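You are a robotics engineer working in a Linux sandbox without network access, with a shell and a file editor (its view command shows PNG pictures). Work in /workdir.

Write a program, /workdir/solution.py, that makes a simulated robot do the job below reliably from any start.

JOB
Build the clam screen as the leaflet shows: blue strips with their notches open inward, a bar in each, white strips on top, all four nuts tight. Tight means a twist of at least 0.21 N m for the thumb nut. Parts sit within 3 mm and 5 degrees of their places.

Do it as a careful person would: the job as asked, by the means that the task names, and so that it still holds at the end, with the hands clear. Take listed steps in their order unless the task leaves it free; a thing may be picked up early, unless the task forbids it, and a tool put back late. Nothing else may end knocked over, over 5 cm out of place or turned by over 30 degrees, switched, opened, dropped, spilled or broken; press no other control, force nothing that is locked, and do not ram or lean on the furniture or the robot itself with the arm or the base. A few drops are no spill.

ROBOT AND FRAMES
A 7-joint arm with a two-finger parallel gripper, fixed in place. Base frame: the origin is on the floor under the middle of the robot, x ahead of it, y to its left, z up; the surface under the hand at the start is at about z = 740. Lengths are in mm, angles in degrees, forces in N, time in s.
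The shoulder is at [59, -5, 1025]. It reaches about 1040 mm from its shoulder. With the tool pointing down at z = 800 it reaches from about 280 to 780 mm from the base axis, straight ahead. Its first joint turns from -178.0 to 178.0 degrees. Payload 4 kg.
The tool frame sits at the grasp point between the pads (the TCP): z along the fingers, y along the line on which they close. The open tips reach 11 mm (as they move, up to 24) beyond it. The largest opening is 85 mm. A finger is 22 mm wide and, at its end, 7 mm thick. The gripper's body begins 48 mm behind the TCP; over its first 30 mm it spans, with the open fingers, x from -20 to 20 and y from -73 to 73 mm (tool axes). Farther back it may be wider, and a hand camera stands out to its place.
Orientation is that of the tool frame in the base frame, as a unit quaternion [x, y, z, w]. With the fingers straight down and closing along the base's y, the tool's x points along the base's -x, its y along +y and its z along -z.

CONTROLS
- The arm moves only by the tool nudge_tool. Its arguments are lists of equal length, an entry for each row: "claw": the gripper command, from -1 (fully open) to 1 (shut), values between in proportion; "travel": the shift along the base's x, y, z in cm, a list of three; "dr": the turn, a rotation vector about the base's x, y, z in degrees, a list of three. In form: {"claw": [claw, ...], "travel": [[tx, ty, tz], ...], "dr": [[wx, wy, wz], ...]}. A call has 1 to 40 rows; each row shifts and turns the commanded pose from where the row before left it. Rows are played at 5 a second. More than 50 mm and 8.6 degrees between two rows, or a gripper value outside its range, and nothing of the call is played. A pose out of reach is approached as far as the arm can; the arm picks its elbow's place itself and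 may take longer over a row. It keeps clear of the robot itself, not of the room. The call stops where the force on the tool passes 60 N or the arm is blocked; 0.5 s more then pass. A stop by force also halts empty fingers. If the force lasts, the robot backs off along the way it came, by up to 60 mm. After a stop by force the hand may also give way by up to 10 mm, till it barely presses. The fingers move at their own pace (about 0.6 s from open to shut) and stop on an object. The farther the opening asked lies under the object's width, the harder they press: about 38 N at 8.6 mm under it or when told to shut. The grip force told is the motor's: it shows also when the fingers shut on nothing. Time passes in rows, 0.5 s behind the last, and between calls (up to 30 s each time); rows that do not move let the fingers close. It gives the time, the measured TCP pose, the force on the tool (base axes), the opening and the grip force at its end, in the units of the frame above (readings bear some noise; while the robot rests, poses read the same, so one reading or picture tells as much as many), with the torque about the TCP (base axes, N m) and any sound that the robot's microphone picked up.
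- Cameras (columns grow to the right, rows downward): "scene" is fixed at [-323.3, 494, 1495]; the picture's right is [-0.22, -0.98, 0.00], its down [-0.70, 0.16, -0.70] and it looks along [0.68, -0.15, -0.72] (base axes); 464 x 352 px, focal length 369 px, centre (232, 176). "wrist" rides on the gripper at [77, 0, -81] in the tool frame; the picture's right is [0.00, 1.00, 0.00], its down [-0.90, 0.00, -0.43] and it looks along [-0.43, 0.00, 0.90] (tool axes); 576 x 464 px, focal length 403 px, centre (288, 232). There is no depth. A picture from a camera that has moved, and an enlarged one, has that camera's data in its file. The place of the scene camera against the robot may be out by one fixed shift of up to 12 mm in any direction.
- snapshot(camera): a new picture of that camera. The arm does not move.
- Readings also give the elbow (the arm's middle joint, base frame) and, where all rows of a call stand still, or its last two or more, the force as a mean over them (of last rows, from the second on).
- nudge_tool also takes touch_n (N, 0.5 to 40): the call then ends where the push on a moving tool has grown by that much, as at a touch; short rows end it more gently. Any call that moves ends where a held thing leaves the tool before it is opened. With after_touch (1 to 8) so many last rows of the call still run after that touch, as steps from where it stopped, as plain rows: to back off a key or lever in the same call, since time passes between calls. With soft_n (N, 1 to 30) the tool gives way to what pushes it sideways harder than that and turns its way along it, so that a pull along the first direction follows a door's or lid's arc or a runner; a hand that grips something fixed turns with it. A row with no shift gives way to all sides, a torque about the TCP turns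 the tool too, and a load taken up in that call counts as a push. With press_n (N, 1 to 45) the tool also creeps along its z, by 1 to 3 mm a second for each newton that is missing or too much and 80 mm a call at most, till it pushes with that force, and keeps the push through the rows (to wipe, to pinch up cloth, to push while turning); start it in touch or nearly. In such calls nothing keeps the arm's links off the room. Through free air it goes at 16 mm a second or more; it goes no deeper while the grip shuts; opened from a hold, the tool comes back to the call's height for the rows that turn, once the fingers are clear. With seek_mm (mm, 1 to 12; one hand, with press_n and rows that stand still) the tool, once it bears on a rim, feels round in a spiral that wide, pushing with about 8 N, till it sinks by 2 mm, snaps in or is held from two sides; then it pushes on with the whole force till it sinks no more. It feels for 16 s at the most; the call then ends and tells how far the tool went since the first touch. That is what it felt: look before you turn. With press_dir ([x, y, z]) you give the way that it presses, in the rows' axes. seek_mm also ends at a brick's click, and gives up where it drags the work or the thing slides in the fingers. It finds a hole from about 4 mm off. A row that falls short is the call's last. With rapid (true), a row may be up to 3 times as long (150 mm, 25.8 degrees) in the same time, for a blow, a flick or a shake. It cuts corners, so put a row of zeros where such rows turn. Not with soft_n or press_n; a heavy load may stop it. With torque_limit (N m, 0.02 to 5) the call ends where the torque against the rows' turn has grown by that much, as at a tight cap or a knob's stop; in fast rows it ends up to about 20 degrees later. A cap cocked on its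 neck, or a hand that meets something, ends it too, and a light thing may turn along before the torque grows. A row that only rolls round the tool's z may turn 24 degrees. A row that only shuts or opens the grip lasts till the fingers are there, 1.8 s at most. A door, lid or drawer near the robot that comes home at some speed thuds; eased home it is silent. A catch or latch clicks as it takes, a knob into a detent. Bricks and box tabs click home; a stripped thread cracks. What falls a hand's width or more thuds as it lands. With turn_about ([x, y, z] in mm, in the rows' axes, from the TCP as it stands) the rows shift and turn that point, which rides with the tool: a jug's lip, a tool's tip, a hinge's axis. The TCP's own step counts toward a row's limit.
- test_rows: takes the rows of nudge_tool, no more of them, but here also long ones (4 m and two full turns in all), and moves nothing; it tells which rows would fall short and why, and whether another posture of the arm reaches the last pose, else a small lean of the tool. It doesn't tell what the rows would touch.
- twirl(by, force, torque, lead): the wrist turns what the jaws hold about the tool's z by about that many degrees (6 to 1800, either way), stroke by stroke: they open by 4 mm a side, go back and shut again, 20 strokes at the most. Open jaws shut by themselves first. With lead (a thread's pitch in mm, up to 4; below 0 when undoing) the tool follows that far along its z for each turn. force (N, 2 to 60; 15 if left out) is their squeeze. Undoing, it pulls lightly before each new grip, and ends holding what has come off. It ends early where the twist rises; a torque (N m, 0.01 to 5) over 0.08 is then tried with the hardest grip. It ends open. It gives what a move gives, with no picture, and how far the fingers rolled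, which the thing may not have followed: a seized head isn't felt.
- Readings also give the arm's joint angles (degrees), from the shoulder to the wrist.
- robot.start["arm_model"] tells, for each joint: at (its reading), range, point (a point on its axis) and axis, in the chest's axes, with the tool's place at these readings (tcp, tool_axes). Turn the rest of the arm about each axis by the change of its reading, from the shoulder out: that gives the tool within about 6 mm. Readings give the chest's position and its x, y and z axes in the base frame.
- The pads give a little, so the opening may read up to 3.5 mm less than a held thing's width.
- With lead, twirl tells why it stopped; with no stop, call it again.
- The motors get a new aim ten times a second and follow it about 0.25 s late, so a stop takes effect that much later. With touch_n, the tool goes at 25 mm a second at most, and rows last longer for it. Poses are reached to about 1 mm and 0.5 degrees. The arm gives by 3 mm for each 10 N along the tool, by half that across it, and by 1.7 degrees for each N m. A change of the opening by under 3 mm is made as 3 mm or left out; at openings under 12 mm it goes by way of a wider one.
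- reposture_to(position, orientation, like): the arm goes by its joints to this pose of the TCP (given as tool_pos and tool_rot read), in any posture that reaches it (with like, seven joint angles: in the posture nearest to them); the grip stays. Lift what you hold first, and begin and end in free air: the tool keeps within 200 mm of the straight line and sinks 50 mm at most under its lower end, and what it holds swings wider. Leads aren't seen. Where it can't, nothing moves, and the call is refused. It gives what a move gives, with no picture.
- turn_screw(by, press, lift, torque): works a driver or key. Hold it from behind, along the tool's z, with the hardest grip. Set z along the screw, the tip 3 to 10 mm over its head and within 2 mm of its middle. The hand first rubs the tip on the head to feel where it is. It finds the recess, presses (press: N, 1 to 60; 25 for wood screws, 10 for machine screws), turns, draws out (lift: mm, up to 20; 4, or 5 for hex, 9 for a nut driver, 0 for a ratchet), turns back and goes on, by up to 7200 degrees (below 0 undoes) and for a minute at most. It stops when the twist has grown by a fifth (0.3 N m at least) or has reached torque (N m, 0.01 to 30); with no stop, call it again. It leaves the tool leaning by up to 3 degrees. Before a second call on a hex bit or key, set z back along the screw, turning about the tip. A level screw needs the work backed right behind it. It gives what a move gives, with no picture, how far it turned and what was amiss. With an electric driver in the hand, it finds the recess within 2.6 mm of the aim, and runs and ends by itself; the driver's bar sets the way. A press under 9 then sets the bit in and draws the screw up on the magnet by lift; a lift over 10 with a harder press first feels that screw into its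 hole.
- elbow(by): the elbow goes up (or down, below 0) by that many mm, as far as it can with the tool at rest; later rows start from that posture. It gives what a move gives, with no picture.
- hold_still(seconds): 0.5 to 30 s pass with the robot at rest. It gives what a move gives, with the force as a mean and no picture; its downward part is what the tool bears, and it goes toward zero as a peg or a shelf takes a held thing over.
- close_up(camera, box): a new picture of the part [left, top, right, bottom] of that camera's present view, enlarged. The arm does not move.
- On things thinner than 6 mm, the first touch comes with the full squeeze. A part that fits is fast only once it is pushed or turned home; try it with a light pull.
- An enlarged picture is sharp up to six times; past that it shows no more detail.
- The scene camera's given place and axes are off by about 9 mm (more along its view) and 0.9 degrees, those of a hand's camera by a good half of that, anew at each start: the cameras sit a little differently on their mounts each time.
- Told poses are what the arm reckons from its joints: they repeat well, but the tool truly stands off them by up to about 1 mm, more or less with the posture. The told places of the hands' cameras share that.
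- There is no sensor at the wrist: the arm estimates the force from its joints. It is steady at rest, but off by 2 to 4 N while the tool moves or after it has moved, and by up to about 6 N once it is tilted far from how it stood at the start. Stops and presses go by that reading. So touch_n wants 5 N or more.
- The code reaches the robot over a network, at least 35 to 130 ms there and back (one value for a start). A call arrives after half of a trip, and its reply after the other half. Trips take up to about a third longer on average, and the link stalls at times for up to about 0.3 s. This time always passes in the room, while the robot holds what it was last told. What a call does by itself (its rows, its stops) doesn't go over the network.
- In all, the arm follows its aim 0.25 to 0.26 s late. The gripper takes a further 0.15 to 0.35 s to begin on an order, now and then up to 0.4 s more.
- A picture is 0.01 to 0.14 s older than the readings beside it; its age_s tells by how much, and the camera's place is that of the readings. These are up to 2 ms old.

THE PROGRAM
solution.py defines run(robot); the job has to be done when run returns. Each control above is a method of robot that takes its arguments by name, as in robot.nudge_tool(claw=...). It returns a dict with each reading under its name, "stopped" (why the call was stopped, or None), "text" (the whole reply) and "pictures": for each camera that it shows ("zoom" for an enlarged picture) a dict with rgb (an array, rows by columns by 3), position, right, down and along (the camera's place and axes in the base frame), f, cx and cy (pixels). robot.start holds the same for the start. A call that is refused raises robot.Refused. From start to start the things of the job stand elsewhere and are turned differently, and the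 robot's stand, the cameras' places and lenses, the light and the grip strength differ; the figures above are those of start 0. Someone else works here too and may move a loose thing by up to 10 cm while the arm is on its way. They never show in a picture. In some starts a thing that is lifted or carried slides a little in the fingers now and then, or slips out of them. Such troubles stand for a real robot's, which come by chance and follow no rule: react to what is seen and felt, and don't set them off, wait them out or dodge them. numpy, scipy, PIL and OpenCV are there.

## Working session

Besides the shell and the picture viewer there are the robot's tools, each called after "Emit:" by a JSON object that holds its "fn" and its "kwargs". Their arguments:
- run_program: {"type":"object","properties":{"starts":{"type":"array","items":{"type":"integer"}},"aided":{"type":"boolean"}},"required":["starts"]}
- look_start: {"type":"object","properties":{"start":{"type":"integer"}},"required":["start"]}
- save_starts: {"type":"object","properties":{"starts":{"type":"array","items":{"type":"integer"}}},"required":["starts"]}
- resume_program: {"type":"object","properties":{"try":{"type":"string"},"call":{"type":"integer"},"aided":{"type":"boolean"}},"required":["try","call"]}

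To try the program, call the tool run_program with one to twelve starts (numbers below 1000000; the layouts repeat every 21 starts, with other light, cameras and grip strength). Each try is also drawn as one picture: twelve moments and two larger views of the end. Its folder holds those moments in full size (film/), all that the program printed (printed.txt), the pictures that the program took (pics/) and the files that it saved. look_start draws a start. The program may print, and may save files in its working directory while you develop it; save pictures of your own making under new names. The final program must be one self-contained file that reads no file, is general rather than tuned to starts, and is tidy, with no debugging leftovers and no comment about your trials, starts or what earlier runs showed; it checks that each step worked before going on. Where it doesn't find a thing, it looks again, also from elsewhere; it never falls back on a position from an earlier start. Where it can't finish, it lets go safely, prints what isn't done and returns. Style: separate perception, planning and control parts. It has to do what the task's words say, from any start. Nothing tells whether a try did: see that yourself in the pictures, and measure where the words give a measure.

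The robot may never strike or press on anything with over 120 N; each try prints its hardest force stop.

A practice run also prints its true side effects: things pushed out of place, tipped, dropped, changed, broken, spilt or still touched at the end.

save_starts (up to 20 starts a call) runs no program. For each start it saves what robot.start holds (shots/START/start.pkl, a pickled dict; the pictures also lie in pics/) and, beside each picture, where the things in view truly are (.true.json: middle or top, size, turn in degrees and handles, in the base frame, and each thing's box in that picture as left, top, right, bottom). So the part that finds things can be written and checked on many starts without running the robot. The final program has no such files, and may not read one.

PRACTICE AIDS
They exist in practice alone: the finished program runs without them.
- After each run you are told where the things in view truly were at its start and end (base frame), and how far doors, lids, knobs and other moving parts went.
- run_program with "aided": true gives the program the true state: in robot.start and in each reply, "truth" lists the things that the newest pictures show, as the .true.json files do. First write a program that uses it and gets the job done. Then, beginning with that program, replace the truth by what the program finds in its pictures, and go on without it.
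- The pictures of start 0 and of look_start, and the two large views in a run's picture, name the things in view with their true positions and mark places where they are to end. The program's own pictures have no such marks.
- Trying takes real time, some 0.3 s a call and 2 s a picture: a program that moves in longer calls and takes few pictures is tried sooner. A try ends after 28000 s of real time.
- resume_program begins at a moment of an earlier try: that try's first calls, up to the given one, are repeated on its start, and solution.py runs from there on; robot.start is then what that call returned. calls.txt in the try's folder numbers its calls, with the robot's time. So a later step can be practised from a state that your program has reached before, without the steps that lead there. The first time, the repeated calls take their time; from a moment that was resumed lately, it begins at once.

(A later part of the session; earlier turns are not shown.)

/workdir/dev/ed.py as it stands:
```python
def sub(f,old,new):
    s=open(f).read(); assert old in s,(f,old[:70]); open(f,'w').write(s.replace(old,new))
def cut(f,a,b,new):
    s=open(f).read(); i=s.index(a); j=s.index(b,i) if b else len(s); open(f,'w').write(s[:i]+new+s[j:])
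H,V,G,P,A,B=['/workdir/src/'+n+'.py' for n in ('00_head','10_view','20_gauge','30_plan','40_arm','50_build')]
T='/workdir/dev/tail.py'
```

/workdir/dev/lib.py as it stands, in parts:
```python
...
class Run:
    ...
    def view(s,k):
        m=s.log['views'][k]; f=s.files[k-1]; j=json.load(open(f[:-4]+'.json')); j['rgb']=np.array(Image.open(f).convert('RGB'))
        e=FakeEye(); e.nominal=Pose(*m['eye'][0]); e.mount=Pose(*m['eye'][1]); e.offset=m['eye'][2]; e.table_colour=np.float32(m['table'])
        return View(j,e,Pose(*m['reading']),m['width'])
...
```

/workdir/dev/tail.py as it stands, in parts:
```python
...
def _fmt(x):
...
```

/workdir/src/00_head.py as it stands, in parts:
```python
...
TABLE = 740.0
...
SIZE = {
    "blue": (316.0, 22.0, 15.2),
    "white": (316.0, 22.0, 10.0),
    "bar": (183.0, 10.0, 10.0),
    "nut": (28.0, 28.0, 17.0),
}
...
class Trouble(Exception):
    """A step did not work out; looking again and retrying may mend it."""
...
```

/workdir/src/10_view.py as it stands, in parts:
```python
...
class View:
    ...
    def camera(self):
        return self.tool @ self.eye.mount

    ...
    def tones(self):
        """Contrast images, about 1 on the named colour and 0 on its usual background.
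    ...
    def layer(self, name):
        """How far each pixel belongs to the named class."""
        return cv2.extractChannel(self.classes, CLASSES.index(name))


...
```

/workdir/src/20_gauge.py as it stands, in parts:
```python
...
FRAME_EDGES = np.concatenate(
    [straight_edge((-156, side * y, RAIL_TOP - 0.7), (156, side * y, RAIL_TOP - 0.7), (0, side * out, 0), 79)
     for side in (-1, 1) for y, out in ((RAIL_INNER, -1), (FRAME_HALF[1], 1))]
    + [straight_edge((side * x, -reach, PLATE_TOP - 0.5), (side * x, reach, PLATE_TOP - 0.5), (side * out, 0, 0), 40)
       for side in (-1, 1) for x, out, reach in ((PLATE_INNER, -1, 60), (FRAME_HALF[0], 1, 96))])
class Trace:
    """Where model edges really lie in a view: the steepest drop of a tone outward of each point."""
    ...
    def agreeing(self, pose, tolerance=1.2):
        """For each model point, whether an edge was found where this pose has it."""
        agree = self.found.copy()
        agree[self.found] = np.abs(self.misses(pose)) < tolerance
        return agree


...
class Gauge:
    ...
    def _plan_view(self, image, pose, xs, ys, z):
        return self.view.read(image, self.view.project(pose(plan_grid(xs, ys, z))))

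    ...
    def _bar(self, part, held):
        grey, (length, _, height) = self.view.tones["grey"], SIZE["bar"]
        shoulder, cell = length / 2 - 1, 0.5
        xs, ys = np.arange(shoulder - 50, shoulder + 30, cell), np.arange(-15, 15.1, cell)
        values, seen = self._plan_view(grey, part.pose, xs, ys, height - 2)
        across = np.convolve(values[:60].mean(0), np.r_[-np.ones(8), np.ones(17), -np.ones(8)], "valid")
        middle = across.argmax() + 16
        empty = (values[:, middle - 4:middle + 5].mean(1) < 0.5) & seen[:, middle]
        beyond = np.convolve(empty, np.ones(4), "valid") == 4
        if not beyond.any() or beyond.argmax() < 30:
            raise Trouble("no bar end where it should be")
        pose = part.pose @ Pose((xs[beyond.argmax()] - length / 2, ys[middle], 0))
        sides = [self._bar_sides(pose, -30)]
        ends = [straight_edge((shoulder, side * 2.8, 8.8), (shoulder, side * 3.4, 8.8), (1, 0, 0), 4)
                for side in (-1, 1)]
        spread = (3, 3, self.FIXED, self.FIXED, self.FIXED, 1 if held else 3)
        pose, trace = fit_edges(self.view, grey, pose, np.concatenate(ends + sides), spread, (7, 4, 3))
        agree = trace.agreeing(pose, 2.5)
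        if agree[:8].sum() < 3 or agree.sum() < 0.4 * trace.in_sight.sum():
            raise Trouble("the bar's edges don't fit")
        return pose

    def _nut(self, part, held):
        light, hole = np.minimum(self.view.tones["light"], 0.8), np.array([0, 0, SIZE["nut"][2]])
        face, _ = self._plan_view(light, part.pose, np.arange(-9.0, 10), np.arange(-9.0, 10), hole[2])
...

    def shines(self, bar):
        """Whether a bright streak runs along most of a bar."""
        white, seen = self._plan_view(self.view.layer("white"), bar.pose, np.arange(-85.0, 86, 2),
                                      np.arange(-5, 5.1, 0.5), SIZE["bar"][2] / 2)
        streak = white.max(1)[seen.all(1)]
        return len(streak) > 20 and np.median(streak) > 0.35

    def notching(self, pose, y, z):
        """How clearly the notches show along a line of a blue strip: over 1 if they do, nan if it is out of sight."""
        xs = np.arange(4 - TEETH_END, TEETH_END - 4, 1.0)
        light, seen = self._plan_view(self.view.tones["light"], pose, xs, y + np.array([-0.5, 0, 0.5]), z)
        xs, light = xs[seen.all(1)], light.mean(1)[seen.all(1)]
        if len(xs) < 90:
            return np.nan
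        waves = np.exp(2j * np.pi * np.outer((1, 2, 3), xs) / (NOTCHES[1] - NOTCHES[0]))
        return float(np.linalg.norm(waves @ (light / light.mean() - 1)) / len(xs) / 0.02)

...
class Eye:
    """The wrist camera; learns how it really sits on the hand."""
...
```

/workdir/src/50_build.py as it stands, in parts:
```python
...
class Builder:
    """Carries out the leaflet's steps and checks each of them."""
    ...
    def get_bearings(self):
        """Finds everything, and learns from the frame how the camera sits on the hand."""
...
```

```bash
cd /workdir && sed -n 268,284p src/30_plan.py; sed -n 396,408p src/30_plan.py; python3 - <<'E'
import sys; sys.path.insert(0,'dev')
from ed import *
sub(G,'''            raise Trouble("the bar's edges don't fit")
        return pose
''','''            raise Trouble("the bar's edges don't fit")
        if not held and self._streak(grey * self.view.tones["light"], pose) < 0.85:
            raise Trouble("only the rack is where the bar should be")
        return pose
''')
cut(G,'''    def shines(self, bar):''','''    def notching(''','''    def _streak(self, image, pose):
        """The typical value of an image along a bar's brightest line; 0 if too little of it is in sight."""
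        values, seen = self._plan_view(image, pose, np.arange(-85.0, 86, 2), np.arange(-5, 5.1, 0.5),
                                       SIZE["bar"][2] / 2)
        streak = values.max(1)[seen.all(1)]
        return float(np.median(streak)) if len(streak) > 20 else 0.0

    def shines(self, bar):
        """Whether a bright streak runs along most of a bar."""
        return self._streak(self.view.layer("white"), bar.pose) > 0.35

''')
E
python3 dev/t_barshine.py 05 2>&1 | grep -v Warn; python3 dev/t_shift.py 05 2>&1 | grep -E "^[a-z]"; cat mk.sh dev/exp.sh; ls dev/*.py /tmp/*.py | tr '\n' ' '
```

```text
        return min((hand_pose(point, heading + turn) for turn in (0, 180)), key=self.reach.effort)

    # grasps

    def can_take(self, part, seat):
        """Whether a part can be taken for this seat as it lies, and hasn't been missed there twice."""
        with contextlib.suppress(Trouble):
            return not part.overturned and self.misses_on(part) < 2 and bool(self.grasp([part], seat))
        return False

    def easiest(self, parts, seat):
        parts = [part for part in parts if self.misses_on(part) < 2] or parts
        try:
            return self.grasp(parts, seat)[0]
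        except Trouble:
            return min(parts, key=lambda part: abs(span(part.pose.p, self.reach.shoulder) - 500))

            raise Trouble("can't reach the fallen part")
        return best

    def misses_on(self, part):
        """How many picks have failed where this part lies."""
        return sum(part.box.distance(np.r_[failed.p[:2], part.axis[:, 2].mean()]) < 12 for failed in self.failed_picks)

    def _doubt(self, tool):
        """Extra cost of a pick for each that failed at the same place, more so if it was turned the same."""
        return sum(1 + (np.linalg.norm(tool.turn_to(failed)) < 5)
                   for failed in self.failed_picks if span(tool.p, failed.p) < 18)

    def _seat_effort(self, seat, hold):
true 241
     rows [49.  62.2 70.  77.  83.  86.  86.  86.  86. ]
     white [0.   0.   0.03 0.41 0.77 1.   1.   1.   1.  ]
     light [0.97 0.99 1.06 1.17 1.28 1.46 2.09 2.36 2.42]
     dark [0. 0. 0. 0. 0. 0. 0. 0. 0.]
false 48
     rows [21.   21.   22.   22.   23.   24.25 25.   27.   27.  ]
     white [0.   0.   0.   0.   0.07 1.   1.   1.   1.  ]
     light [0.85 0.85 0.86 0.87 1.06 1.65 1.95 1.95 1.95]
     dark [0.   0.   0.   0.11 0.31 0.36 0.48 0.54 0.54]
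[(0.97, '050_start4209', 55), (0.97, '050_start4213', 55), (0.99, '052_start6024', 58), (0.99, '052_start6026', 47), (1.0, '050_start4209', 51), (1.01, '052_start6026', 59)]
blue 456 pass 10 elsewhere 1
white 450 pass 10 elsewhere 0
bar 1446 pass 174 elsewhere 66
nut 1848 pass 11 elsewhere 8
#!/bin/bash
# mk.sh [final | extra files...]
cd /workdir
if [ "$1" = final ]; then cat src/*.py > solution.py; else cat src/*.py dev/tail.py "$@" > solution.py; fi
python3 -m py_compile solution.py && wc -l solution.py
for r in /workdir/runs/$1*; do echo "== $r"; sed -e 's/  */ /g' $r/log.txt | awk '/EXP/{printf "\n%s ",$0; next} /> tip_on_rails/{printf "TIP "} /> push_over/{printf "PUSH "} /> set_down/{printf "DOWN "} /> grab/{printf "GRAB "} /> right_nut/{printf "NUT "} /= wall_side/{printf "wall%s ",$6} /> seat_/{printf "SEAT "} /TROUBLE/{printf "[%s] ",$0} END{print ""}'; done
/tmp/an.py /tmp/an2.py /tmp/collect_tail.py /tmp/d1.py /tmp/d2.py /tmp/d3.py /tmp/e.py /tmp/e1.py /tmp/e2.py /tmp/e3.py /tmp/e4.py /tmp/e5.py /tmp/e6.py /tmp/e7.py /tmp/gl.py /tmp/q.py /tmp/q2.py /tmp/resume.py /tmp/sheet.py /tmp/t.py /tmp/t1.py /tmp/t2.py /tmp/t3.py /tmp/t4.py /tmp/t5.py /tmp/t6.py /tmp/t7.py /tmp/t8.py /tmp/t_free.py /tmp/t_wall.py /tmp/v.py /tmp/var0.py /tmp/var1.py /tmp/var2.py /tmp/var3.py /tmp/x1.py /tmp/x10.py /tmp/x11.py /tmp/x12.py /tmp/x13.py /tmp/x14.py /tmp/x15.py /tmp/x2.py /tmp/x3.py /tmp/x4.py /tmp/x5.py /tmp/x6.py /tmp/x7.py /tmp/x8.py /tmp/x9.py dev/base.py dev/catch.py dev/dump.py dev/ed.py dev/ends.py dev/geo.py dev/geo2.py dev/geo3.py dev/geo4.py dev/lib.py dev/light.py dev/lint.py dev/mk_layouts.py dev/mont.py dev/plot_layouts.py dev/rep.py dev/res.py dev/t_barfail.py dev/t_barshine.py dev/t_bear.py dev/t_cal2.py dev/t_chart.py dev/t_edge.py dev/t_edge2.py dev/t_end.py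 dev/t_fall.py dev/t_false.py dev/t_find.py dev/t_frame2.py dev/t_fuzz.py dev/t_g1.py dev/t_gain.py dev/t_hole.py dev/t_lie.py dev/t_mem.py dev/t_nutrim.py dev/t_nuts.py dev/t_plan.py dev/t_shift.py dev/tail.py 
```

```bash
cd /workdir && sed -n '/^class Eye/,/^class Scene/p' src/20_gauge.py; grep -h -B1 -A1 "TROUBLE calibrate" runs/*/log.txt | cut -c1-160 | head -20; grep -l "calibrat\|moved while" runs/05*/printed.txt
```

```text
class Eye:
    """The wrist camera; learns how it really sits on the hand."""

    def __init__(self, robot, arm):
        self.robot, self.arm = robot, arm
        self.offset = np.zeros(3)
        self.table_colour = np.array([115, 175, 125], np.float32)
        self.nominal = self.mount = arm.pose.inverse @ told_pose(robot.start["pictures"]["wrist"])

    def look(self):
        picture = self.robot.snapshot(camera="wrist")["pictures"]["wrist"]
        return View(picture, self, self.arm.pose, self.arm.width)

    def tie_to_arm(self, views):
        """Splits the gap between told camera places and arm readings into mount and fixed offset."""
        rows = np.vstack([np.c_[v.reading.R, np.eye(3)] for v in views] + [np.eye(6)[3:] * [[0.1], [0.1], [1.0]]])
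        gaps = np.concatenate([v.told.p - v.reading.p for v in views] + [np.zeros(3)])
        place, self.offset = np.linalg.lstsq(rows, gaps, rcond=None)[0].reshape(2, 3)
        turn = Rotation.from_matrix([v.reading.R.T @ v.told.R for v in views]).mean().as_matrix()
        self.nominal, self.mount = Pose(place, turn), Pose(place, turn) @ self.nominal.inverse @ self.mount

    def calibrate(self, views, frame, reaches):
        """Fits the camera's mount and the bare frame's pose to these views; returns the latter."""
        x = np.r_[(self.nominal.inverse @ self.mount).p,
                  Rotation.from_matrix(self.nominal.R.T @ self.mount.R).as_rotvec(degrees=True), 0, 0, 0]

        def unpack(values):
            return self.nominal @ Pose.step(values[:6]), frame @ Pose.level(*values[6:8], 0, values[8])

        def misses(values):
            mount, pose = unpack(values)
            return np.concatenate([trace.misses(pose, tool @ mount) for trace, tool in zip(traces, tools)])

        tools, tones, pose = [view.tool for view in views], [view.tones["steel"] for view in views], frame
        for reach in reaches:
            pixels = [max(2.0, reach * view.focal / (view.camera.p[2] - TABLE)) for view in views]
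            traces = [Trace(view, tone, pose, FRAME_EDGES[::2], r) for view, tone, r in zip(views, tones, pixels)]
            x = robust_fit(misses, (8, 8, 8, 0.5, 0.5, 0.5, 20, 20, 5), x, max(0.5, max(pixels) / 4))
            self.mount, pose = unpack(x)
        if any(trace.agreeing(pose).sum() < 0.5 * trace.in_sight.sum() for trace in traces):
            raise Trouble("the frame looks different from view to view")
        return pose


def surroundings(cell):
    """A grid on the table's level, over all that the robot can see."""
    return plan_grid(np.arange(-500, 1400, cell), np.arange(-1000, 1400, cell), TABLE)


CELL = 10
SURROUNDINGS = surroundings(CELL)


class Scene:
   55.9 c30     . nudge 10  [213.1, 352.0, 882.2] F [-0.2, -2.1, 0.0] w 85.3 q [58, 16, -10, 126, 8, 24, -8]   
   55.9 c31     !! TROUBLE calibrate pic14 the frame looks different from view to view
   55.9 c31    > recover the frame looks different from view to view
--
   61.5 c34     . nudge 8  [216.0, 353.5, 887.6] F [-0.5, -1.4, 0.8] w 85.3 q [57, 16, -10, 126, 6, 24, -4]   
   61.5 c35     !! TROUBLE calibrate pic16 the frame looks different from view to view
   61.5 c35    > recover the frame looks different from view to view
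--
   66.9 c38     . nudge 7  [212.1, 349.3, 887.3] F [-1.1, -0.9, 0.2] w 85.3 q [58, 15, -10, 126, 5, 24, -3]   
   66.9 c39     !! TROUBLE calibrate pic18 the frame looks different from view to view
   66.9 c39    > recover the frame looks different from view to view
--
   72.1 c42     . nudge 7  [213.4, 349.5, 887.3] F [-0.3, -1.6, 0.8] w 85.3 q [57, 15, -11, 127, 7, 24, -5]   
   72.1 c43     !! TROUBLE calibrate pic20 the frame looks different from view to view
   72.1 c43    > recover the frame looks different from view to view
```

```bash
cd /workdir && cat > /tmp/xc.py <<'E'

_cal = Eye.calibrate
def _cal2(self, views, frame, reaches):
    pose = _cal(self, views, frame, reaches)
    tr = [Trace(v, v.tones["steel"], pose, FRAME_EDGES[::2], max(2.0, v.focal / (v.camera.p[2] - TABLE))) for v in views]
    _S["agree"] = [f"{t.agreeing(pose).sum() / max(1, t.in_sight.sum()):.2f}/{t.in_sight.sum()}" for t in tr]
    return pose
Eye.calibrate = _cal2
def _build(self):
    self.get_bearings()
    print(*_S["agree"], _fmt(self.scene.frame))
Builder.build = _build
E
./mk.sh /tmp/xc.py
```

```text
2405 solution.py
```

Emit:
{"fn": "run_program", "kwargs": {"starts": [8109,8113,8114,8117,8118,8119,8120,8121,8122,8123,8126], "aided": true}}

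```text
start 8109: the program ran to its end; ended at 105 s after 66 calls; force stops 0; side effects: none; picture: runs/057_start8109/film.png
truly, at the start (base frame, mm): screen frame middle [367.0, 364.0, 769.0], turned -49.0 degrees; steel bar middle [83.0, 676.0, 750.0], turned -34.0 degrees; steel bar middle [106.0, 657.0, 750.0], turned -34.0 degrees; steel bar middle [132.0, 641.0, 750.0], turned -34.0 degrees; steel bar middle [159.0, 627.0, 750.0], turned -34.0 degrees; steel bar middle [184.0, 611.0, 750.0], turned -34.0 degrees; steel bar middle [207.0, 592.0, 750.0], turned -34.0 degrees; steel bar middle [231.0, 573.0, 750.0], turned -34.0 degrees; steel bar middle [257.0, 558.0, 750.0], turned -34.0 degrees; notched strip middle [586.0, 190.0, 748.0], turned 46.0 degrees; clamp strip middle [710.0, 171.0, 745.0], turned 44.0 degrees; notched strip middle [583.0, 119.0, 748.0], turned 42.0 degrees; clamp strip middle [687.0, -12.0, 745.0], turned -154.0 degrees; thumb nut middle [28.0, 456.0, 748.0], turned 66.0 degrees; thumb nut middle [313.0, 159.0, 748.0], turned 98.0 degrees; thumb nut middle [380.0, 144.0, 748.0], turned -147.0 degrees
truly, at the end (base frame, mm): screen frame middle [367.0, 364.0, 769.0], turned -49.0 degrees; steel bar middle [83.0, 676.0, 750.0], turned -34.0 degrees; steel bar middle [106.0, 657.0, 750.0], turned -34.0 degrees; steel bar middle [132.0, 641.0, 750.0], turned -34.0 degrees; steel bar middle [159.0, 627.0, 750.0], turned -34.0 degrees; steel bar middle [184.0, 611.0, 750.0], turned -34.0 degrees; steel bar middle [207.0, 592.0, 750.0], turned -34.0 degrees; steel bar middle [231.0, 573.0, 750.0], turned -34.0 degrees; steel bar middle [257.0, 558.0, 750.0], turned -34.0 degrees; notched strip middle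 [586.0, 190.0, 748.0], turned 46.0 degrees; clamp strip middle [710.0, 171.0, 745.0], turned 44.0 degrees; notched strip middle [583.0, 119.0, 748.0], turned 42.0 degrees; clamp strip middle [687.0, -12.0, 745.0], turned -154.0 degrees; thumb nut middle [28.0, 456.0, 748.0], turned 66.0 degrees; thumb nut middle [313.0, 159.0, 748.0], turned 98.0 degrees; thumb nut middle [380.0, 144.0, 748.0], turned -147.0 degrees
0.98/238 1.00/62 1.00/62 1.00/54 1.00/86 0.99/81 1.00/72 1.00/59 0.99/90 [366.56 363.28 740.   130.91   0.     0.  ]
troubles: 0

start 8113: the program ran to its end; ended at 106 s after 65 calls; force stops 0; side effects: none; picture: runs/057_start8113/film.png
truly, at the start (base frame, mm): screen frame middle [450.0, 149.0, 769.0], turned -87.0 degrees; steel bar middle [521.0, 592.0, 750.0], turned -83.0 degrees; steel bar middle [522.0, 562.0, 750.0], turned -83.0 degrees; steel bar middle [526.0, 532.0, 750.0], turned -83.0 degrees; steel bar middle [534.0, 503.0, 750.0], turned -83.0 degrees; steel bar middle [538.0, 473.0, 750.0], turned -83.0 degrees; steel bar middle [538.0, 443.0, 750.0], turned -83.0 degrees; steel bar middle [539.0, 413.0, 750.0], turned -83.0 degrees; steel bar middle [545.0, 383.0, 750.0], turned -83.0 degrees; notched strip middle [455.0, -75.0, 748.0], turned 1.0 degrees; clamp strip middle [428.0, -175.0, 745.0], turned 1.0 degrees; notched strip middle [452.0, -124.0, 748.0], turned 0.0 degrees; clamp strip middle [559.0, -356.0, 745.0], turned 20.0 degrees; thumb nut middle [390.0, 403.0, 748.0], turned 152.0 degrees; thumb nut middle [264.0, -97.0, 748.0], turned -2.0 degrees; thumb nut middle [336.0, 389.0, 748.0], turned -99.0 degrees
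truly, at the end (base frame, mm): screen frame middle [450.0, 149.0, 769.0], turned -87.0 degrees; steel bar middle [521.0, 592.0, 750.0], turned -83.0 degrees; steel bar middle [522.0, 562.0, 750.0], turned -83.0 degrees; steel bar middle [526.0, 532.0, 750.0], turned -83.0 degrees; steel bar middle [534.0, 503.0, 750.0], turned -83.0 degrees; steel bar middle [538.0, 473.0, 750.0], turned -83.0 degrees; steel bar middle [538.0, 443.0, 750.0], turned -83.0 degrees; steel bar middle [539.0, 413.0, 750.0], turned -83.0 degrees; steel bar middle [545.0, 383.0, 750.0], turned -83.0 degrees; notched strip middle [455.0, -75.0, 748.0], turned 1.0 degrees; clamp strip middle [428.0, -175.0, 745.0], turned 1.0 degrees; notched strip middle [452.0, -124.0, 748.0], turned 0.0 degrees; clamp strip middle [559.0, -356.0, 745.0], turned 20.0 degrees; thumb nut middle [390.0, 403.0, 748.0], turned 152.0 degrees; thumb nut middle [264.0, -97.0, 748.0], turned -2.0 degrees; thumb nut middle [336.0, 389.0, 748.0], turned -99.0 degrees
0.99/238 0.98/118 1.00/79 1.00/63 1.00/52 1.00/61 0.99/72 1.00/46 [449.96 148.6  740.    93.38   0.     0.  ]
troubles: 0

start 8114: the program ran to its end; ended at 39 s after 38 calls; force stops 0; side effects: none; picture: runs/057_start8114/film.png
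truly, at the start (base frame, mm): screen frame middle [402.0, 526.0, 769.0], turned -54.0 degrees; steel bar middle [-30.0, 767.0, 750.0], turned -60.0 degrees; steel bar middle [-18.0, 740.0, 750.0], turned -60.0 degrees; steel bar middle [-2.0, 714.0, 750.0], turned -60.0 degrees; steel bar middle [16.0, 690.0, 750.0], turned -60.0 degrees; steel bar middle [31.0, 664.0, 750.0], turned -60.0 degrees; steel bar middle [44.0, 637.0, 750.0], turned -60.0 degrees; steel bar middle [56.0, 609.0, 750.0], turned -60.0 degrees; steel bar middle [72.0, 584.0, 750.0], turned -60.0 degrees; notched strip middle [483.0, 296.0, 748.0], turned 47.0 degrees; clamp strip middle [575.0, 195.0, 745.0], turned -120.0 degrees; notched strip middle [510.0, 254.0, 748.0], turned 44.0 degrees; clamp strip middle [761.0, 213.0, 745.0], turned 37.0 degrees; thumb nut middle [366.0, 305.0, 748.0], turned 74.0 degrees; thumb nut middle [285.0, 401.0, 748.0], turned 76.0 degrees; thumb nut middle [210.0, 414.0, 748.0], turned -39.0 degrees
truly, at the end (base frame, mm): screen frame middle [402.0, 526.0, 769.0], turned -54.0 degrees; steel bar middle [-30.0, 767.0, 750.0], turned -60.0 degrees; steel bar middle [-18.0, 740.0, 750.0], turned -60.0 degrees; steel bar middle [-2.0, 714.0, 750.0], turned -60.0 degrees; steel bar middle [16.0, 690.0, 750.0], turned -60.0 degrees; steel bar middle [31.0, 664.0, 750.0], turned -60.0 degrees; steel bar middle [44.0, 637.0, 750.0], turned -60.0 degrees; steel bar middle [56.0, 609.0, 750.0], turned -60.0 degrees; steel bar middle [72.0, 584.0, 750.0], turned -60.0 degrees; notched strip middle [483.0, 296.0, 748.0], turned 47.0 degrees; clamp strip middle [575.0, 195.0, 745.0], turned -120.0 degrees; notched strip middle [510.0, 254.0, 748.0], turned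 44.0 degrees; clamp strip middle [761.0, 213.0, 745.0], turned 37.0 degrees; thumb nut middle [366.0, 305.0, 748.0], turned 74.0 degrees; thumb nut middle [285.0, 401.0, 748.0], turned 76.0 degrees; thumb nut middle [210.0, 414.0, 748.0], turned -39.0 degrees
Not finished: the arm was stopped: stopped in row 7: the arm was blocked (arm near the robot's body); the commanded pose is now the measured one. Still to fit: blue, blue, bar, bar, bar, bar, bar, bar, bar, bar, white, white, nut, nut, nut, nut.
troubles: 1

start 8117: the program ran to its end; ended at 106 s after 66 calls; force stops 0; side effects: none; picture: runs/057_start8117/film.png
truly, at the start (base frame, mm): screen frame middle [412.0, 419.0, 769.0], turned -41.0 degrees; steel bar middle [124.0, 764.0, 750.0], turned -42.0 degrees; steel bar middle [144.0, 742.0, 750.0], turned -42.0 degrees; steel bar middle [167.0, 722.0, 750.0], turned -42.0 degrees; steel bar middle [192.0, 705.0, 750.0], turned -42.0 degrees; steel bar middle [214.0, 685.0, 750.0], turned -42.0 degrees; steel bar middle [234.0, 663.0, 750.0], turned -42.0 degrees; steel bar middle [255.0, 641.0, 750.0], turned -42.0 degrees; steel bar middle [278.0, 622.0, 750.0], turned -42.0 degrees; notched strip middle [574.0, 271.0, 748.0], turned 45.0 degrees; clamp strip middle [662.0, 152.0, 745.0], turned 46.0 degrees; notched strip middle [572.0, 183.0, 748.0], turned 50.0 degrees; clamp strip middle [733.0, 85.0, 745.0], turned 45.0 degrees; thumb nut middle [117.0, 564.0, 748.0], turned 89.0 degrees; thumb nut middle [234.0, 378.0, 748.0], turned 150.0 degrees; thumb nut middle [366.0, 227.0, 748.0], turned -167.0 degrees
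truly, at the end (base frame, mm): screen frame middle [412.0, 419.0, 769.0], turned -41.0 degrees; steel bar middle [214.0, 685.0, 750.0], turned -42.0 degrees; steel bar middle [234.0, 663.0, 750.0], turned -42.0 degrees; steel bar middle [255.0, 641.0, 750.0], turned -42.0 degrees; steel bar middle [278.0, 622.0, 750.0], turned -42.0 degrees; notched strip middle [574.0, 271.0, 748.0], turned 45.0 degrees; clamp strip middle [662.0, 152.0, 745.0], turned 46.0 degrees; notched strip middle [572.0, 183.0, 748.0], turned 50.0 degrees; clamp strip middle [733.0, 85.0, 745.0], turned 45.0 degrees; thumb nut middle [117.0, 564.0, 748.0], turned 89.0 degrees; thumb nut middle [234.0, 378.0, 748.0], turned 150.0 degrees; thumb nut middle [366.0, 227.0, 748.0], turned -167.0 degrees; thumb nut middle [395.0, 158.0, 748.0], turned -4.0 degrees; bar rack middle [201.0, 693.0, 746.0], turned -42.0 degrees
1.00/238 1.00/71 1.00/88 0.95/91 1.00/54 1.00/61 0.99/92 1.00/61 1.00/79 [412.26 419.25 740.   138.62   0.     0.  ]
troubles: 0

start 8118: the program ran to its end; ended at 99 s after 63 calls; force stops 0; side effects: none; picture: runs/057_start8118/film.png
truly, at the start (base frame, mm): screen frame middle [426.0, 282.0, 769.0], turned -40.0 degrees; steel bar middle [147.0, 625.0, 750.0], turned -77.0 degrees; steel bar middle [151.0, 595.0, 750.0], turned -77.0 degrees; steel bar middle [159.0, 566.0, 750.0], turned -77.0 degrees; steel bar middle [169.0, 538.0, 750.0], turned -77.0 degrees; steel bar middle [177.0, 509.0, 750.0], turned -77.0 degrees; steel bar middle [181.0, 479.0, 750.0], turned -77.0 degrees; steel bar middle [186.0, 449.0, 750.0], turned -77.0 degrees; steel bar middle [194.0, 421.0, 750.0], turned -77.0 degrees; notched strip middle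 [657.0, 171.0, 748.0], turned 46.0 degrees; clamp strip middle [684.0, 73.0, 745.0], turned -126.0 degrees; notched strip middle [778.0, -79.0, 748.0], turned 51.0 degrees; clamp strip middle [713.0, 9.0, 745.0], turned 46.0 degrees; thumb nut middle [183.0, 274.0, 748.0], turned 11.0 degrees; thumb nut middle [515.0, 39.0, 748.0], turned 166.0 degrees; thumb nut middle [263.0, 202.0, 748.0], turned 149.0 degrees
truly, at the end (base frame, mm): screen frame middle [426.0, 282.0, 769.0], turned -40.0 degrees; steel bar middle [147.0, 625.0, 750.0], turned -77.0 degrees; steel bar middle [151.0, 595.0, 750.0], turned -77.0 degrees; steel bar middle [159.0, 566.0, 750.0], turned -77.0 degrees; steel bar middle [169.0, 538.0, 750.0], turned -77.0 degrees; steel bar middle [177.0, 509.0, 750.0], turned -77.0 degrees; steel bar middle [181.0, 479.0, 750.0], turned -77.0 degrees; steel bar middle [186.0, 449.0, 750.0], turned -77.0 degrees; steel bar middle [194.0, 421.0, 750.0], turned -77.0 degrees; notched strip middle [657.0, 171.0, 748.0], turned 46.0 degrees; clamp strip middle [684.0, 73.0, 745.0], turned -126.0 degrees; notched strip middle [778.0, -79.0, 748.0], turned 51.0 degrees; clamp strip middle [713.0, 9.0, 745.0], turned 46.0 degrees; thumb nut middle [183.0, 274.0, 748.0], turned 11.0 degrees; thumb nut middle [515.0, 39.0, 748.0], turned 166.0 degrees; thumb nut middle [263.0, 202.0, 748.0], turned 149.0 degrees
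0.98/238 1.00/61 0.98/86 0.99/98 0.85/55 1.00/64 1.00/73 0.99/91 [425.67 281.85 740.   140.45   0.     0.  ]
troubles: 0

start 8119: the program ran to its end; ended at 108 s after 64 calls; force stops 0; side effects: none; picture: runs/057_start8119/film.png
truly, at the start (base frame, mm): screen frame middle [523.0, 55.0, 769.0], turned -90.0 degrees; steel bar middle [522.0, 502.0, 750.0], turned -79.0 degrees; steel bar middle [525.0, 472.0, 750.0], turned -79.0 degrees; steel bar middle [532.0, 443.0, 750.0], turned -79.0 degrees; steel bar middle [541.0, 414.0, 750.0], turned -79.0 degrees; steel bar middle [547.0, 385.0, 750.0], turned -79.0 degrees; steel bar middle [550.0, 355.0, 750.0], turned -79.0 degrees; steel bar middle [553.0, 325.0, 750.0], turned -79.0 degrees; steel bar middle [561.0, 296.0, 750.0], turned -79.0 degrees; notched strip middle [419.0, -175.0, 748.0], turned 12.0 degrees; clamp strip middle [434.0, -297.0, 745.0], turned 1.0 degrees; notched strip middle [472.0, -380.0, 748.0], turned -168.0 degrees; clamp strip middle [533.0, -473.0, 745.0], turned -177.0 degrees; thumb nut middle [325.0, 192.0, 748.0], turned -56.0 degrees; thumb nut middle [389.0, 183.0, 748.0], turned 68.0 degrees; thumb nut middle [305.0, 368.0, 748.0], turned -50.0 degrees
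truly, at the end (base frame, mm): screen frame middle [523.0, 55.0, 769.0], turned -90.0 degrees; steel bar middle [522.0, 502.0, 750.0], turned -79.0 degrees; steel bar middle [525.0, 472.0, 750.0], turned -79.0 degrees; steel bar middle [532.0, 443.0, 750.0], turned -79.0 degrees; steel bar middle [541.0, 414.0, 750.0], turned -79.0 degrees; steel bar middle [547.0, 385.0, 750.0], turned -79.0 degrees; steel bar middle [550.0, 355.0, 750.0], turned -79.0 degrees; steel bar middle [553.0, 325.0, 750.0], turned -79.0 degrees; steel bar middle [561.0, 296.0, 750.0], turned -79.0 degrees; notched strip middle [419.0, -175.0, 748.0], turned 12.0 degrees; clamp strip middle [434.0, -297.0, 745.0], turned 1.0 degrees; notched strip middle [472.0, -380.0, 748.0], turned -168.0 degrees; clamp strip middle [533.0, -473.0, 745.0], turned -177.0 degrees; thumb nut middle [325.0, 192.0, 748.0], turned -56.0 degrees; thumb nut middle [389.0, 183.0, 748.0], turned 68.0 degrees; thumb nut middle [305.0, 368.0, 748.0], turned -50.0 degrees
0.99/238 1.00/65 1.00/59 1.00/51 0.96/93 0.94/81 1.00/81 0.99/97 [522.95  55.2  740.    89.97   0.     0.  ]
troubles: 0

start 8120: the program ran to its end; ended at 98 s after 66 calls; force stops 0; side effects: none; picture: runs/057_start8120/film.png
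truly, at the start (base frame, mm): screen frame middle [298.0, 434.0, 769.0], turned -45.0 degrees; steel bar middle [6.0, 731.0, 750.0], turned -36.0 degrees; steel bar middle [29.0, 711.0, 750.0], turned -36.0 degrees; steel bar middle [54.0, 694.0, 750.0], turned -36.0 degrees; steel bar middle [80.0, 679.0, 750.0], turned -36.0 degrees; steel bar middle [105.0, 662.0, 750.0], turned -36.0 degrees; steel bar middle [127.0, 642.0, 750.0], turned -36.0 degrees; steel bar middle [150.0, 622.0, 750.0], turned -36.0 degrees; steel bar middle [175.0, 606.0, 750.0], turned -36.0 degrees; notched strip middle [475.0, 256.0, 748.0], turned 51.0 degrees; clamp strip middle [587.0, 186.0, 745.0], turned 42.0 degrees; notched strip middle [515.0, 183.0, 748.0], turned 45.0 degrees; clamp strip middle [763.0, 142.0, 745.0], turned -113.0 degrees; thumb nut middle [-7.0, 570.0, 748.0], turned 137.0 degrees; thumb nut middle [86.0, 441.0, 748.0], turned -61.0 degrees; thumb nut middle [219.0, 312.0, 748.0], turned -162.0 degrees
truly, at the end (base frame, mm): screen frame middle [298.0, 434.0, 769.0], turned -45.0 degrees; steel bar middle [6.0, 731.0, 750.0], turned -36.0 degrees; steel bar middle [29.0, 711.0, 750.0], turned -36.0 degrees; steel bar middle [54.0, 694.0, 750.0], turned -36.0 degrees; steel bar middle [80.0, 679.0, 750.0], turned -36.0 degrees; steel bar middle [105.0, 662.0, 750.0], turned -36.0 degrees; steel bar middle [127.0, 642.0, 750.0], turned -36.0 degrees; steel bar middle [150.0, 622.0, 750.0], turned -36.0 degrees; steel bar middle [175.0, 606.0, 750.0], turned -36.0 degrees; notched strip middle [475.0, 256.0, 748.0], turned 51.0 degrees; clamp strip middle [587.0, 186.0, 745.0], turned 42.0 degrees; notched strip middle [515.0, 183.0, 748.0], turned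 45.0 degrees; clamp strip middle [763.0, 142.0, 745.0], turned -113.0 degrees; thumb nut middle [-7.0, 570.0, 748.0], turned 137.0 degrees; thumb nut middle [86.0, 441.0, 748.0], turned -61.0 degrees; thumb nut middle [219.0, 312.0, 748.0], turned -162.0 degrees
0.98/238 0.98/59 0.97/60 0.73/51 0.88/95 0.98/83 0.99/72 0.91/58 1.00/90 [298.72 433.27 740.   135.27   0.     0.  ]
troubles: 0

start 8121: the program ran to its end; ended at 98 s after 70 calls; force stops 0; side effects: none; picture: runs/057_start8121/film.png
truly, at the start (base frame, mm): screen frame middle [452.0, 359.0, 769.0], turned -46.0 degrees; steel bar middle [235.0, 764.0, 750.0], turned -50.0 degrees; steel bar middle [252.0, 739.0, 750.0], turned -50.0 degrees; steel bar middle [272.0, 716.0, 750.0], turned -50.0 degrees; steel bar middle [294.0, 696.0, 750.0], turned -50.0 degrees; steel bar middle [313.0, 673.0, 750.0], turned -50.0 degrees; steel bar middle [330.0, 648.0, 750.0], turned -50.0 degrees; steel bar middle [347.0, 623.0, 750.0], turned -50.0 degrees; steel bar middle [368.0, 601.0, 750.0], turned -50.0 degrees; notched strip middle [614.0, 212.0, 748.0], turned 43.0 degrees; clamp strip middle [641.0, 99.0, 745.0], turned 47.0 degrees; notched strip middle [624.0, 154.0, 748.0], turned 43.0 degrees; clamp strip middle [751.0, 44.0, 745.0], turned -157.0 degrees; thumb nut middle [284.0, 330.0, 748.0], turned 95.0 degrees; thumb nut middle [242.0, 458.0, 748.0], turned 173.0 degrees; thumb nut middle [219.0, 355.0, 748.0], turned -56.0 degrees
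truly, at the end (base frame, mm): screen frame middle [452.0, 359.0, 769.0], turned -46.0 degrees; steel bar middle [235.0, 764.0, 750.0], turned -50.0 degrees; steel bar middle [252.0, 739.0, 750.0], turned -50.0 degrees; steel bar middle [272.0, 716.0, 750.0], turned -50.0 degrees; steel bar middle [294.0, 696.0, 750.0], turned -50.0 degrees; steel bar middle [313.0, 673.0, 750.0], turned -50.0 degrees; steel bar middle [330.0, 648.0, 750.0], turned -50.0 degrees; steel bar middle [347.0, 623.0, 750.0], turned -50.0 degrees; steel bar middle [368.0, 601.0, 750.0], turned -50.0 degrees; notched strip middle [614.0, 212.0, 748.0], turned 43.0 degrees; clamp strip middle [641.0, 99.0, 745.0], turned 47.0 degrees; notched strip middle [624.0, 154.0, 748.0], turned 43.0 degrees; clamp strip middle [751.0, 44.0, 745.0], turned -157.0 degrees; thumb nut middle [284.0, 330.0, 748.0], turned 95.0 degrees; thumb nut middle [242.0, 458.0, 748.0], turned 173.0 degrees; thumb nut middle [219.0, 355.0, 748.0], turned -56.0 degrees
1.00/238 1.00/74 1.00/72 1.00/59 1.00/96 1.00/91 0.98/91 1.00/58 1.00/93 [452.37 358.99 740.   134.14   0.     0.  ]
troubles: 0

start 8122: the program ran to its end; ended at 104 s after 66 calls; force stops 0; side effects: none; picture: runs/057_start8122/film.png
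truly, at the start (base frame, mm): screen frame middle [380.0, 414.0, 769.0], turned -44.0 degrees; steel bar middle [62.0, 738.0, 750.0], turned -50.0 degrees; steel bar middle [79.0, 713.0, 750.0], turned -50.0 degrees; steel bar middle [100.0, 691.0, 750.0], turned -50.0 degrees; steel bar middle [122.0, 670.0, 750.0], turned -50.0 degrees; steel bar middle [142.0, 648.0, 750.0], turned -50.0 degrees; steel bar middle [159.0, 623.0, 750.0], turned -50.0 degrees; steel bar middle [176.0, 599.0, 750.0], turned -50.0 degrees; steel bar middle [197.0, 577.0, 750.0], turned -50.0 degrees; notched strip middle [475.0, 223.0, 748.0], turned 46.0 degrees; clamp strip middle [617.0, 207.0, 745.0], turned 44.0 degrees; notched strip middle [536.0, 189.0, 748.0], turned 44.0 degrees; clamp strip middle [651.0, 48.0, 745.0], turned 75.0 degrees; thumb nut middle [192.0, 361.0, 748.0], turned -97.0 degrees; thumb nut middle [243.0, 298.0, 748.0], turned -42.0 degrees; thumb nut middle [41.0, 442.0, 748.0], turned -120.0 degrees
truly, at the end (base frame, mm): screen frame middle [380.0, 414.0, 769.0], turned -44.0 degrees; steel bar middle [62.0, 738.0, 750.0], turned -50.0 degrees; steel bar middle [79.0, 713.0, 750.0], turned -50.0 degrees; steel bar middle [100.0, 691.0, 750.0], turned -50.0 degrees; steel bar middle [122.0, 670.0, 750.0], turned -50.0 degrees; steel bar middle [142.0, 648.0, 750.0], turned -50.0 degrees; steel bar middle [159.0, 623.0, 750.0], turned -50.0 degrees; steel bar middle [176.0, 599.0, 750.0], turned -50.0 degrees; steel bar middle [197.0, 577.0, 750.0], turned -50.0 degrees; notched strip middle [475.0, 223.0, 748.0], turned 46.0 degrees; clamp strip middle [617.0, 207.0, 745.0], turned 44.0 degrees; notched strip middle [536.0, 189.0, 748.0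], turned 44.0 degrees; clamp strip middle [651.0, 48.0, 745.0], turned 75.0 degrees; thumb nut middle [192.0, 361.0, 748.0], turned -97.0 degrees; thumb nut middle [243.0, 298.0, 748.0], turned -42.0 degrees; thumb nut middle [41.0, 442.0, 748.0], turned -120.0 degrees
1.00/238 1.00/64 1.00/62 1.00/55 1.00/85 0.98/82 1.00/73 1.00/60 0.99/94 [379.58 413.87 740.   136.13   0.     0.  ]
troubles: 0

start 8123: the program ran to its end; ended at 103 s after 66 calls; force stops 0; side effects: none; picture: runs/057_start8123/film.png
truly, at the start (base frame, mm): screen frame middle [540.0, 456.0, 769.0], turned -33.0 degrees; steel bar middle [193.0, 728.0, 750.0], turned -33.0 degrees; steel bar middle [216.0, 709.0, 750.0], turned -33.0 degrees; steel bar middle [242.0, 693.0, 750.0], turned -33.0 degrees; steel bar middle [269.0, 680.0, 750.0], turned -33.0 degrees; steel bar middle [295.0, 664.0, 750.0], turned -33.0 degrees; steel bar middle [318.0, 645.0, 750.0], turned -33.0 degrees; steel bar middle [342.0, 626.0, 750.0], turned -33.0 degrees; steel bar middle [368.0, 611.0, 750.0], turned -33.0 degrees; notched strip middle [640.0, 249.0, 748.0], turned 47.0 degrees; clamp strip middle [745.0, 181.0, 745.0], turned 45.0 degrees; notched strip middle [696.0, 217.0, 748.0], turned 51.0 degrees; clamp strip middle [805.0, 57.0, 745.0], turned -163.0 degrees; thumb nut middle [249.0, 511.0, 748.0], turned 52.0 degrees; thumb nut middle [333.0, 371.0, 748.0], turned 9.0 degrees; thumb nut middle [189.0, 533.0, 748.0], turned 21.0 degrees
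truly, at the end (base frame, mm): screen frame middle [540.0, 456.0, 769.0], turned -33.0 degrees; steel bar middle [193.0, 728.0, 750.0], turned -33.0 degrees; steel bar middle [216.0, 709.0, 750.0], turned -33.0 degrees; steel bar middle [242.0, 693.0, 750.0], turned -33.0 degrees; steel bar middle [269.0, 680.0, 750.0], turned -33.0 degrees; steel bar middle [295.0, 664.0, 750.0], turned -33.0 degrees; steel bar middle [318.0, 645.0, 750.0], turned -33.0 degrees; steel bar middle [342.0, 626.0, 750.0], turned -33.0 degrees; steel bar middle [368.0, 611.0, 750.0], turned -33.0 degrees; notched strip middle [640.0, 249.0, 748.0], turned 47.0 degrees; clamp strip middle [745.0, 181.0, 745.0], turned 45.0 degrees; notched strip middle [696.0, 217.0, 748.0], turned 51.0 degrees; clamp strip middle [805.0, 57.0, 745.0], turned -163.0 degrees; thumb nut middle [249.0, 511.0, 748.0], turned 52.0 degrees; thumb nut middle [333.0, 371.0, 748.0], turned 9.0 degrees; thumb nut middle [189.0, 533.0, 748.0], turned 21.0 degrees
1.00/238 0.73/71 0.80/56 0.98/65 0.91/92 0.96/89 0.98/94 0.76/54 0.99/85 [540.96 455.   740.   146.76   0.     0.  ]
troubles: 0

start 8126: the program ran to its end; ended at 103 s after 66 calls; force stops 0; side effects: none; picture: runs/057_start8126/film.png
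truly, at the start (base frame, mm): screen frame middle [455.0, 373.0, 769.0], turned 149.0 degrees; steel bar middle [41.0, 615.0, 750.0], turned -55.0 degrees; steel bar middle [56.0, 589.0, 750.0], turned -55.0 degrees; steel bar middle [74.0, 565.0, 750.0], turned -55.0 degrees; steel bar middle [95.0, 542.0, 750.0], turned -55.0 degrees; steel bar middle [113.0, 518.0, 750.0], turned -55.0 degrees; steel bar middle [127.0, 492.0, 750.0], turned -55.0 degrees; steel bar middle [143.0, 466.0, 750.0], turned -55.0 degrees; steel bar middle [161.0, 443.0, 750.0], turned -55.0 degrees; notched strip middle [571.0, 183.0, 748.0], turned 44.0 degrees; clamp strip middle [620.0, 39.0, 745.0], turned 49.0 degrees; notched strip middle [567.0, 91.0, 748.0], turned 48.0 degrees; clamp strip middle [771.0, 55.0, 745.0], turned 34.0 degrees; thumb nut middle [294.0, 213.0, 748.0], turned -139.0 degrees; thumb nut middle [313.0, 272.0, 748.0], turned -41.0 degrees; thumb nut middle [404.0, 147.0, 748.0], turned 62.0 degrees
truly, at the end (base frame, mm): screen frame middle [455.0, 373.0, 769.0], turned 149.0 degrees; steel bar middle [41.0, 615.0, 750.0], turned -55.0 degrees; steel bar middle [56.0, 589.0, 750.0], turned -55.0 degrees; steel bar middle [74.0, 565.0, 750.0], turned -55.0 degrees; steel bar middle [95.0, 542.0, 750.0], turned -55.0 degrees; steel bar middle [113.0, 518.0, 750.0], turned -55.0 degrees; steel bar middle [143.0, 466.0, 750.0], turned -55.0 degrees; steel bar middle [161.0, 443.0, 750.0], turned -55.0 degrees; notched strip middle [571.0, 183.0, 748.0], turned 44.0 degrees; clamp strip middle [620.0, 39.0, 745.0], turned 49.0 degrees; notched strip middle [567.0, 91.0, 748.0], turned 48.0 degrees; clamp strip middle [771.0, 55.0, 745.0], turned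 34.0 degrees; thumb nut middle [294.0, 213.0, 748.0], turned -139.0 degrees; thumb nut middle [313.0, 272.0, 748.0], turned -41.0 degrees; thumb nut middle [404.0, 147.0, 748.0], turned 62.0 degrees; thumb nut middle [226.0, 361.0, 748.0], turned 145.0 degrees
0.99/238 1.00/68 1.00/55 0.97/59 1.00/86 1.00/84 1.00/91 1.00/51 0.99/76 [454.47 373.39 740.   149.49   0.     0.  ]
troubles: 0
```

```bash
cd /workdir && cut -c1-230 runs/057_start8114/log.txt; grep -h "mount\|= calibrate\|nudge\|repos" runs/057_start8123/log.txt | cut -c1-150 | tail -32
```

```text
    0.0 c0    > get_bearings 
    0.0 c0     > survey 0 
    5.1 c2      . nudge 15  [1.3, 556.6, 1289.5] F [0.3, -1.6, 0.6] w 85.3 q [63, 19, -56, 56, 26, 79, -14]   
    5.1 c2      REFUSED reposture_to it found no way there; nothing moved
    7.7 c5      . nudge 9  [269.5, 518.3, 1289.4] F [1.0, -1.3, -0.1] w 85.3 q [38, 18, -49, 56, 21, 79, -12]   
   10.5 c6      . repos 0 {'position': [269.55578461903747, 518.8760709901807, 1289.82], 'like': [68.0, 12.774100727681075, 0.0, 56.43881587007997, 1.5199452072707796e-15, 76.78708340223892, 1.0424434814596135e-14], 'orientation':
   13.1 c9      . nudge 9  [489.2, 359.5, 1290.1] F [-0.1, 0.2, 1.5] w 85.3 q [45, 12, 7, 58, -3, 76, 2]   
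   15.6 c12     . nudge 9  [607.4, 117.0, 1290.2] F [0.1, 1.3, -0.1] w 85.3 q [26, 13, 21, 57, -8, 77, 5]   
   18.1 c15     . nudge 9  [598.2, -154.3, 1289.6] F [0.2, 0.7, 1.7] w 85.3 q [4, 14, 30, 56, -11, 78, 7]   
   20.7 c18     . nudge 9  [462.4, -389.0, 1289.5] F [0.7, -1.1, 0.3] w 85.3 q [-16, 14, 43, 58, -16, 78, 10]   
   23.3 c19     . repos 0 {'position': [462.5612017327513, -389.07608121992695, 1289.85], 'like': [-44.00000000000001, 12.774100727681114, 0.0, 56.43881587007993, 3.705734127934062e-15, 76.78708340223895, -8.722946147989646e-16], 
   25.3 c22     . nudge 6  [408.5, -292.0, 1200.2] F [1.2, -1.1, 1.8] w 85.3 q [-40, 15, 0, 61, 0, 96, 0]   
   27.8 c25     . nudge 9  [511.9, -47.4, 1199.9] F [0.2, -0.8, 0.9] w 85.3 q [-15, 15, -13, 61, 4, 96, -3]   
   30.4 c28     . nudge 9  [462.0, 213.9, 1199.9] F [1.3, -1.1, 0.8] w 85.3 q [10, 17, -28, 61, 9, 96, -7]   
   32.9 c31     . nudge 9  [273.5, 401.6, 1200.1] F [0.8, -0.4, 0.3] w 85.3 q [38, 18, -39, 61, 14, 97, -10]   
   35.4 c32     . repos 0 {'position': [273.4366927473062, 401.62880832556823, 1200.03], 'like': [62.0, 14.674529869234487, 0.0, 61.56449498808765, 4.700095244142343e-16, 95.76097514267786, -2.4311978444180425e-15], 'orientation':
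   37.4 c35     . nudge 9  [84.6, 454.0, 1199.9] F [0.7, -0.3, -0.3] w 85.3 q [78, 16, -14, 61, 5, 96, -3] stopped in row 7: the arm was blocked (arm near the robot's body); the commanded pose is now the measured one {'stops so fa
   37.4 c35    !! TROUBLE survey pic10 the arm was stopped: stopped in row 7: the arm was blocked (arm near the robot's body); the commanded pose is now the measured one
   37.4 c35   > withdraw 
   39.2 c37    . nudge 6  [86.7, 468.7, 1069.3] F [0.4, -1.2, 0.0] w 85.3 q [77, 23, -15, 74, 6, 84, -4]  {'stops so far': 1} 
   39.2 c37   cpu 0.546958656
   26.7 c22     . nudge 6  [408.8, -292.3, 1199.6] F [-2.6, 0.6, -0.2] w 85.2 q [-40, 14, 0, 62, 0, 95, 0]   
   29.6 c25     . nudge 9  [513.0, -47.0, 1199.5] F [-0.7, 2.5, -0.7] w 85.2 q [-14, 16, -12, 61, 4, 96, -3]   
   32.2 c28     . nudge 9  [461.8, 213.8, 1199.9] F [-2.0, 0.6, -0.4] w 85.2 q [10, 17, -28, 61, 9, 96, -6]   
   34.9 c31     . nudge 9  [273.5, 401.4, 1199.5] F [-1.6, 1.0, 0.4] w 85.2 q [38, 18, -39, 61, 13, 97, -10]   
   37.4 c32     . repos 0 {'position': [273.64669274730625, 401.7788083255682, 1199.85], 'like': [61.999999999999986, 14.651753863678126, 0.0, 61.6251
   40.1 c35     . nudge 9  [12.3, 452.9, 1199.4] F [-0.3, 0.2, 0.5] w 85.2 q [84, 16, -18, 61, 5, 96, -4]   
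   51.8 c38      . nudge 17  [508.3, 404.4, 1057.1] F [-0.1, 0.7, 0.3] w 85.2 q [40, 30, 0, 65, -5, 70, 17]   
   54.4 c41     . nudge 8  [372.3, 424.3, 881.9] F [-1.6, 1.7, 0.2] w 85.2 q [54, 30, 1, 101, -1, 34, 2]   
   54.4 c42     = calibrate pic13 [540.94 454.47 740.   147.05   0.     0.  ]
   54.4 c42       mount [ -3.75   1.67 -10.48  -0.85   0.01   0.42]
   58.7 c44     . nudge 16  [372.7, 489.1, 854.8] F [-0.3, 1.5, 1.3] w 85.2 q [79, 52, 35, 69, -18, 68, -94]   
   58.7 c45     = calibrate pic14 [541.73 455.32 740.   146.94   0.     0.  ]
   58.7 c45       mount [ -4.03   0.04 -10.62  -0.73   0.04   0.36]
   60.5 c47     . nudge 4  [373.4, 487.8, 845.1] F [-0.9, 2.6, 0.9] w 85.2 q [72, 49, 29, 74, -25, 63, -87]   
   60.5 c48     = calibrate pic15 [541.77 455.59 740.   147.09   0.     0.  ]
   60.5 c48       mount [ -3.91   0.57 -10.37  -0.89   0.05   0.47]
   67.2 c50     . nudge 29  [433.4, 444.2, 844.6] F [-2.5, 1.7, 1.6] w 85.2 q [40, 49, -20, 72, 17, 62, 92]   
   67.2 c51     = calibrate pic16 [540.91 457.16 740.   147.61   0.     0.  ]
   67.2 c51       mount [ -2.31   2.52 -10.18  -1.5   -0.22   0.85]
   69.3 c53     . nudge 5  [433.6, 444.3, 855.3] F [-2.3, -0.3, -0.4] w 85.2 q [33, 52, -26, 68, 11, 67, 99]   
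   69.3 c54     = calibrate pic17 [540.79 456.82 740.   147.42   0.     0.  ]
   69.3 c54       mount [ -2.44   2.38 -10.37  -1.3   -0.24   0.78]
   73.4 c56     . nudge 16  [449.5, 539.6, 845.5] F [-1.9, 1.2, 1.4] w 85.2 q [58, 48, 7, 72, -7, 45, 4]   
   73.4 c57     = calibrate pic18 [540.81 454.94 740.   146.69   0.     0.  ]
   73.4 c57       mount [ -3.23   0.98 -10.19  -0.53  -0.18   0.4 ]
   76.1 c59     . nudge 9  [563.1, 299.3, 845.7] F [-2.6, 1.0, 2.3] w 85.2 q [37, 40, 10, 92, -12, 35, 10]   
   76.1 c60     = calibrate pic19 [540.91 455.01 740.   146.75   0.     0.  ]
   76.1 c60       mount [ -3.34   1.08 -10.04  -0.58  -0.15   0.43]
   78.3 c62     . nudge 6  [643.4, 412.8, 844.8] F [-0.7, 1.2, -0.1] w 85.2 q [39, 55, 10, 58, -10, 53, 6]   
   78.3 c63     = calibrate pic20 [540.96 455.   740.   146.76   0.     0.  ]
   78.3 c63       mount [-3.4   1.14 -9.81 -0.59 -0.13  0.45]
  103.4 c65    . nudge 11  [444.1, 271.9, 1070.2] F [-2.3, 2.6, 0.6] w 85.2 q [43, 22, 12, 75, -5, 84, 4]   
```

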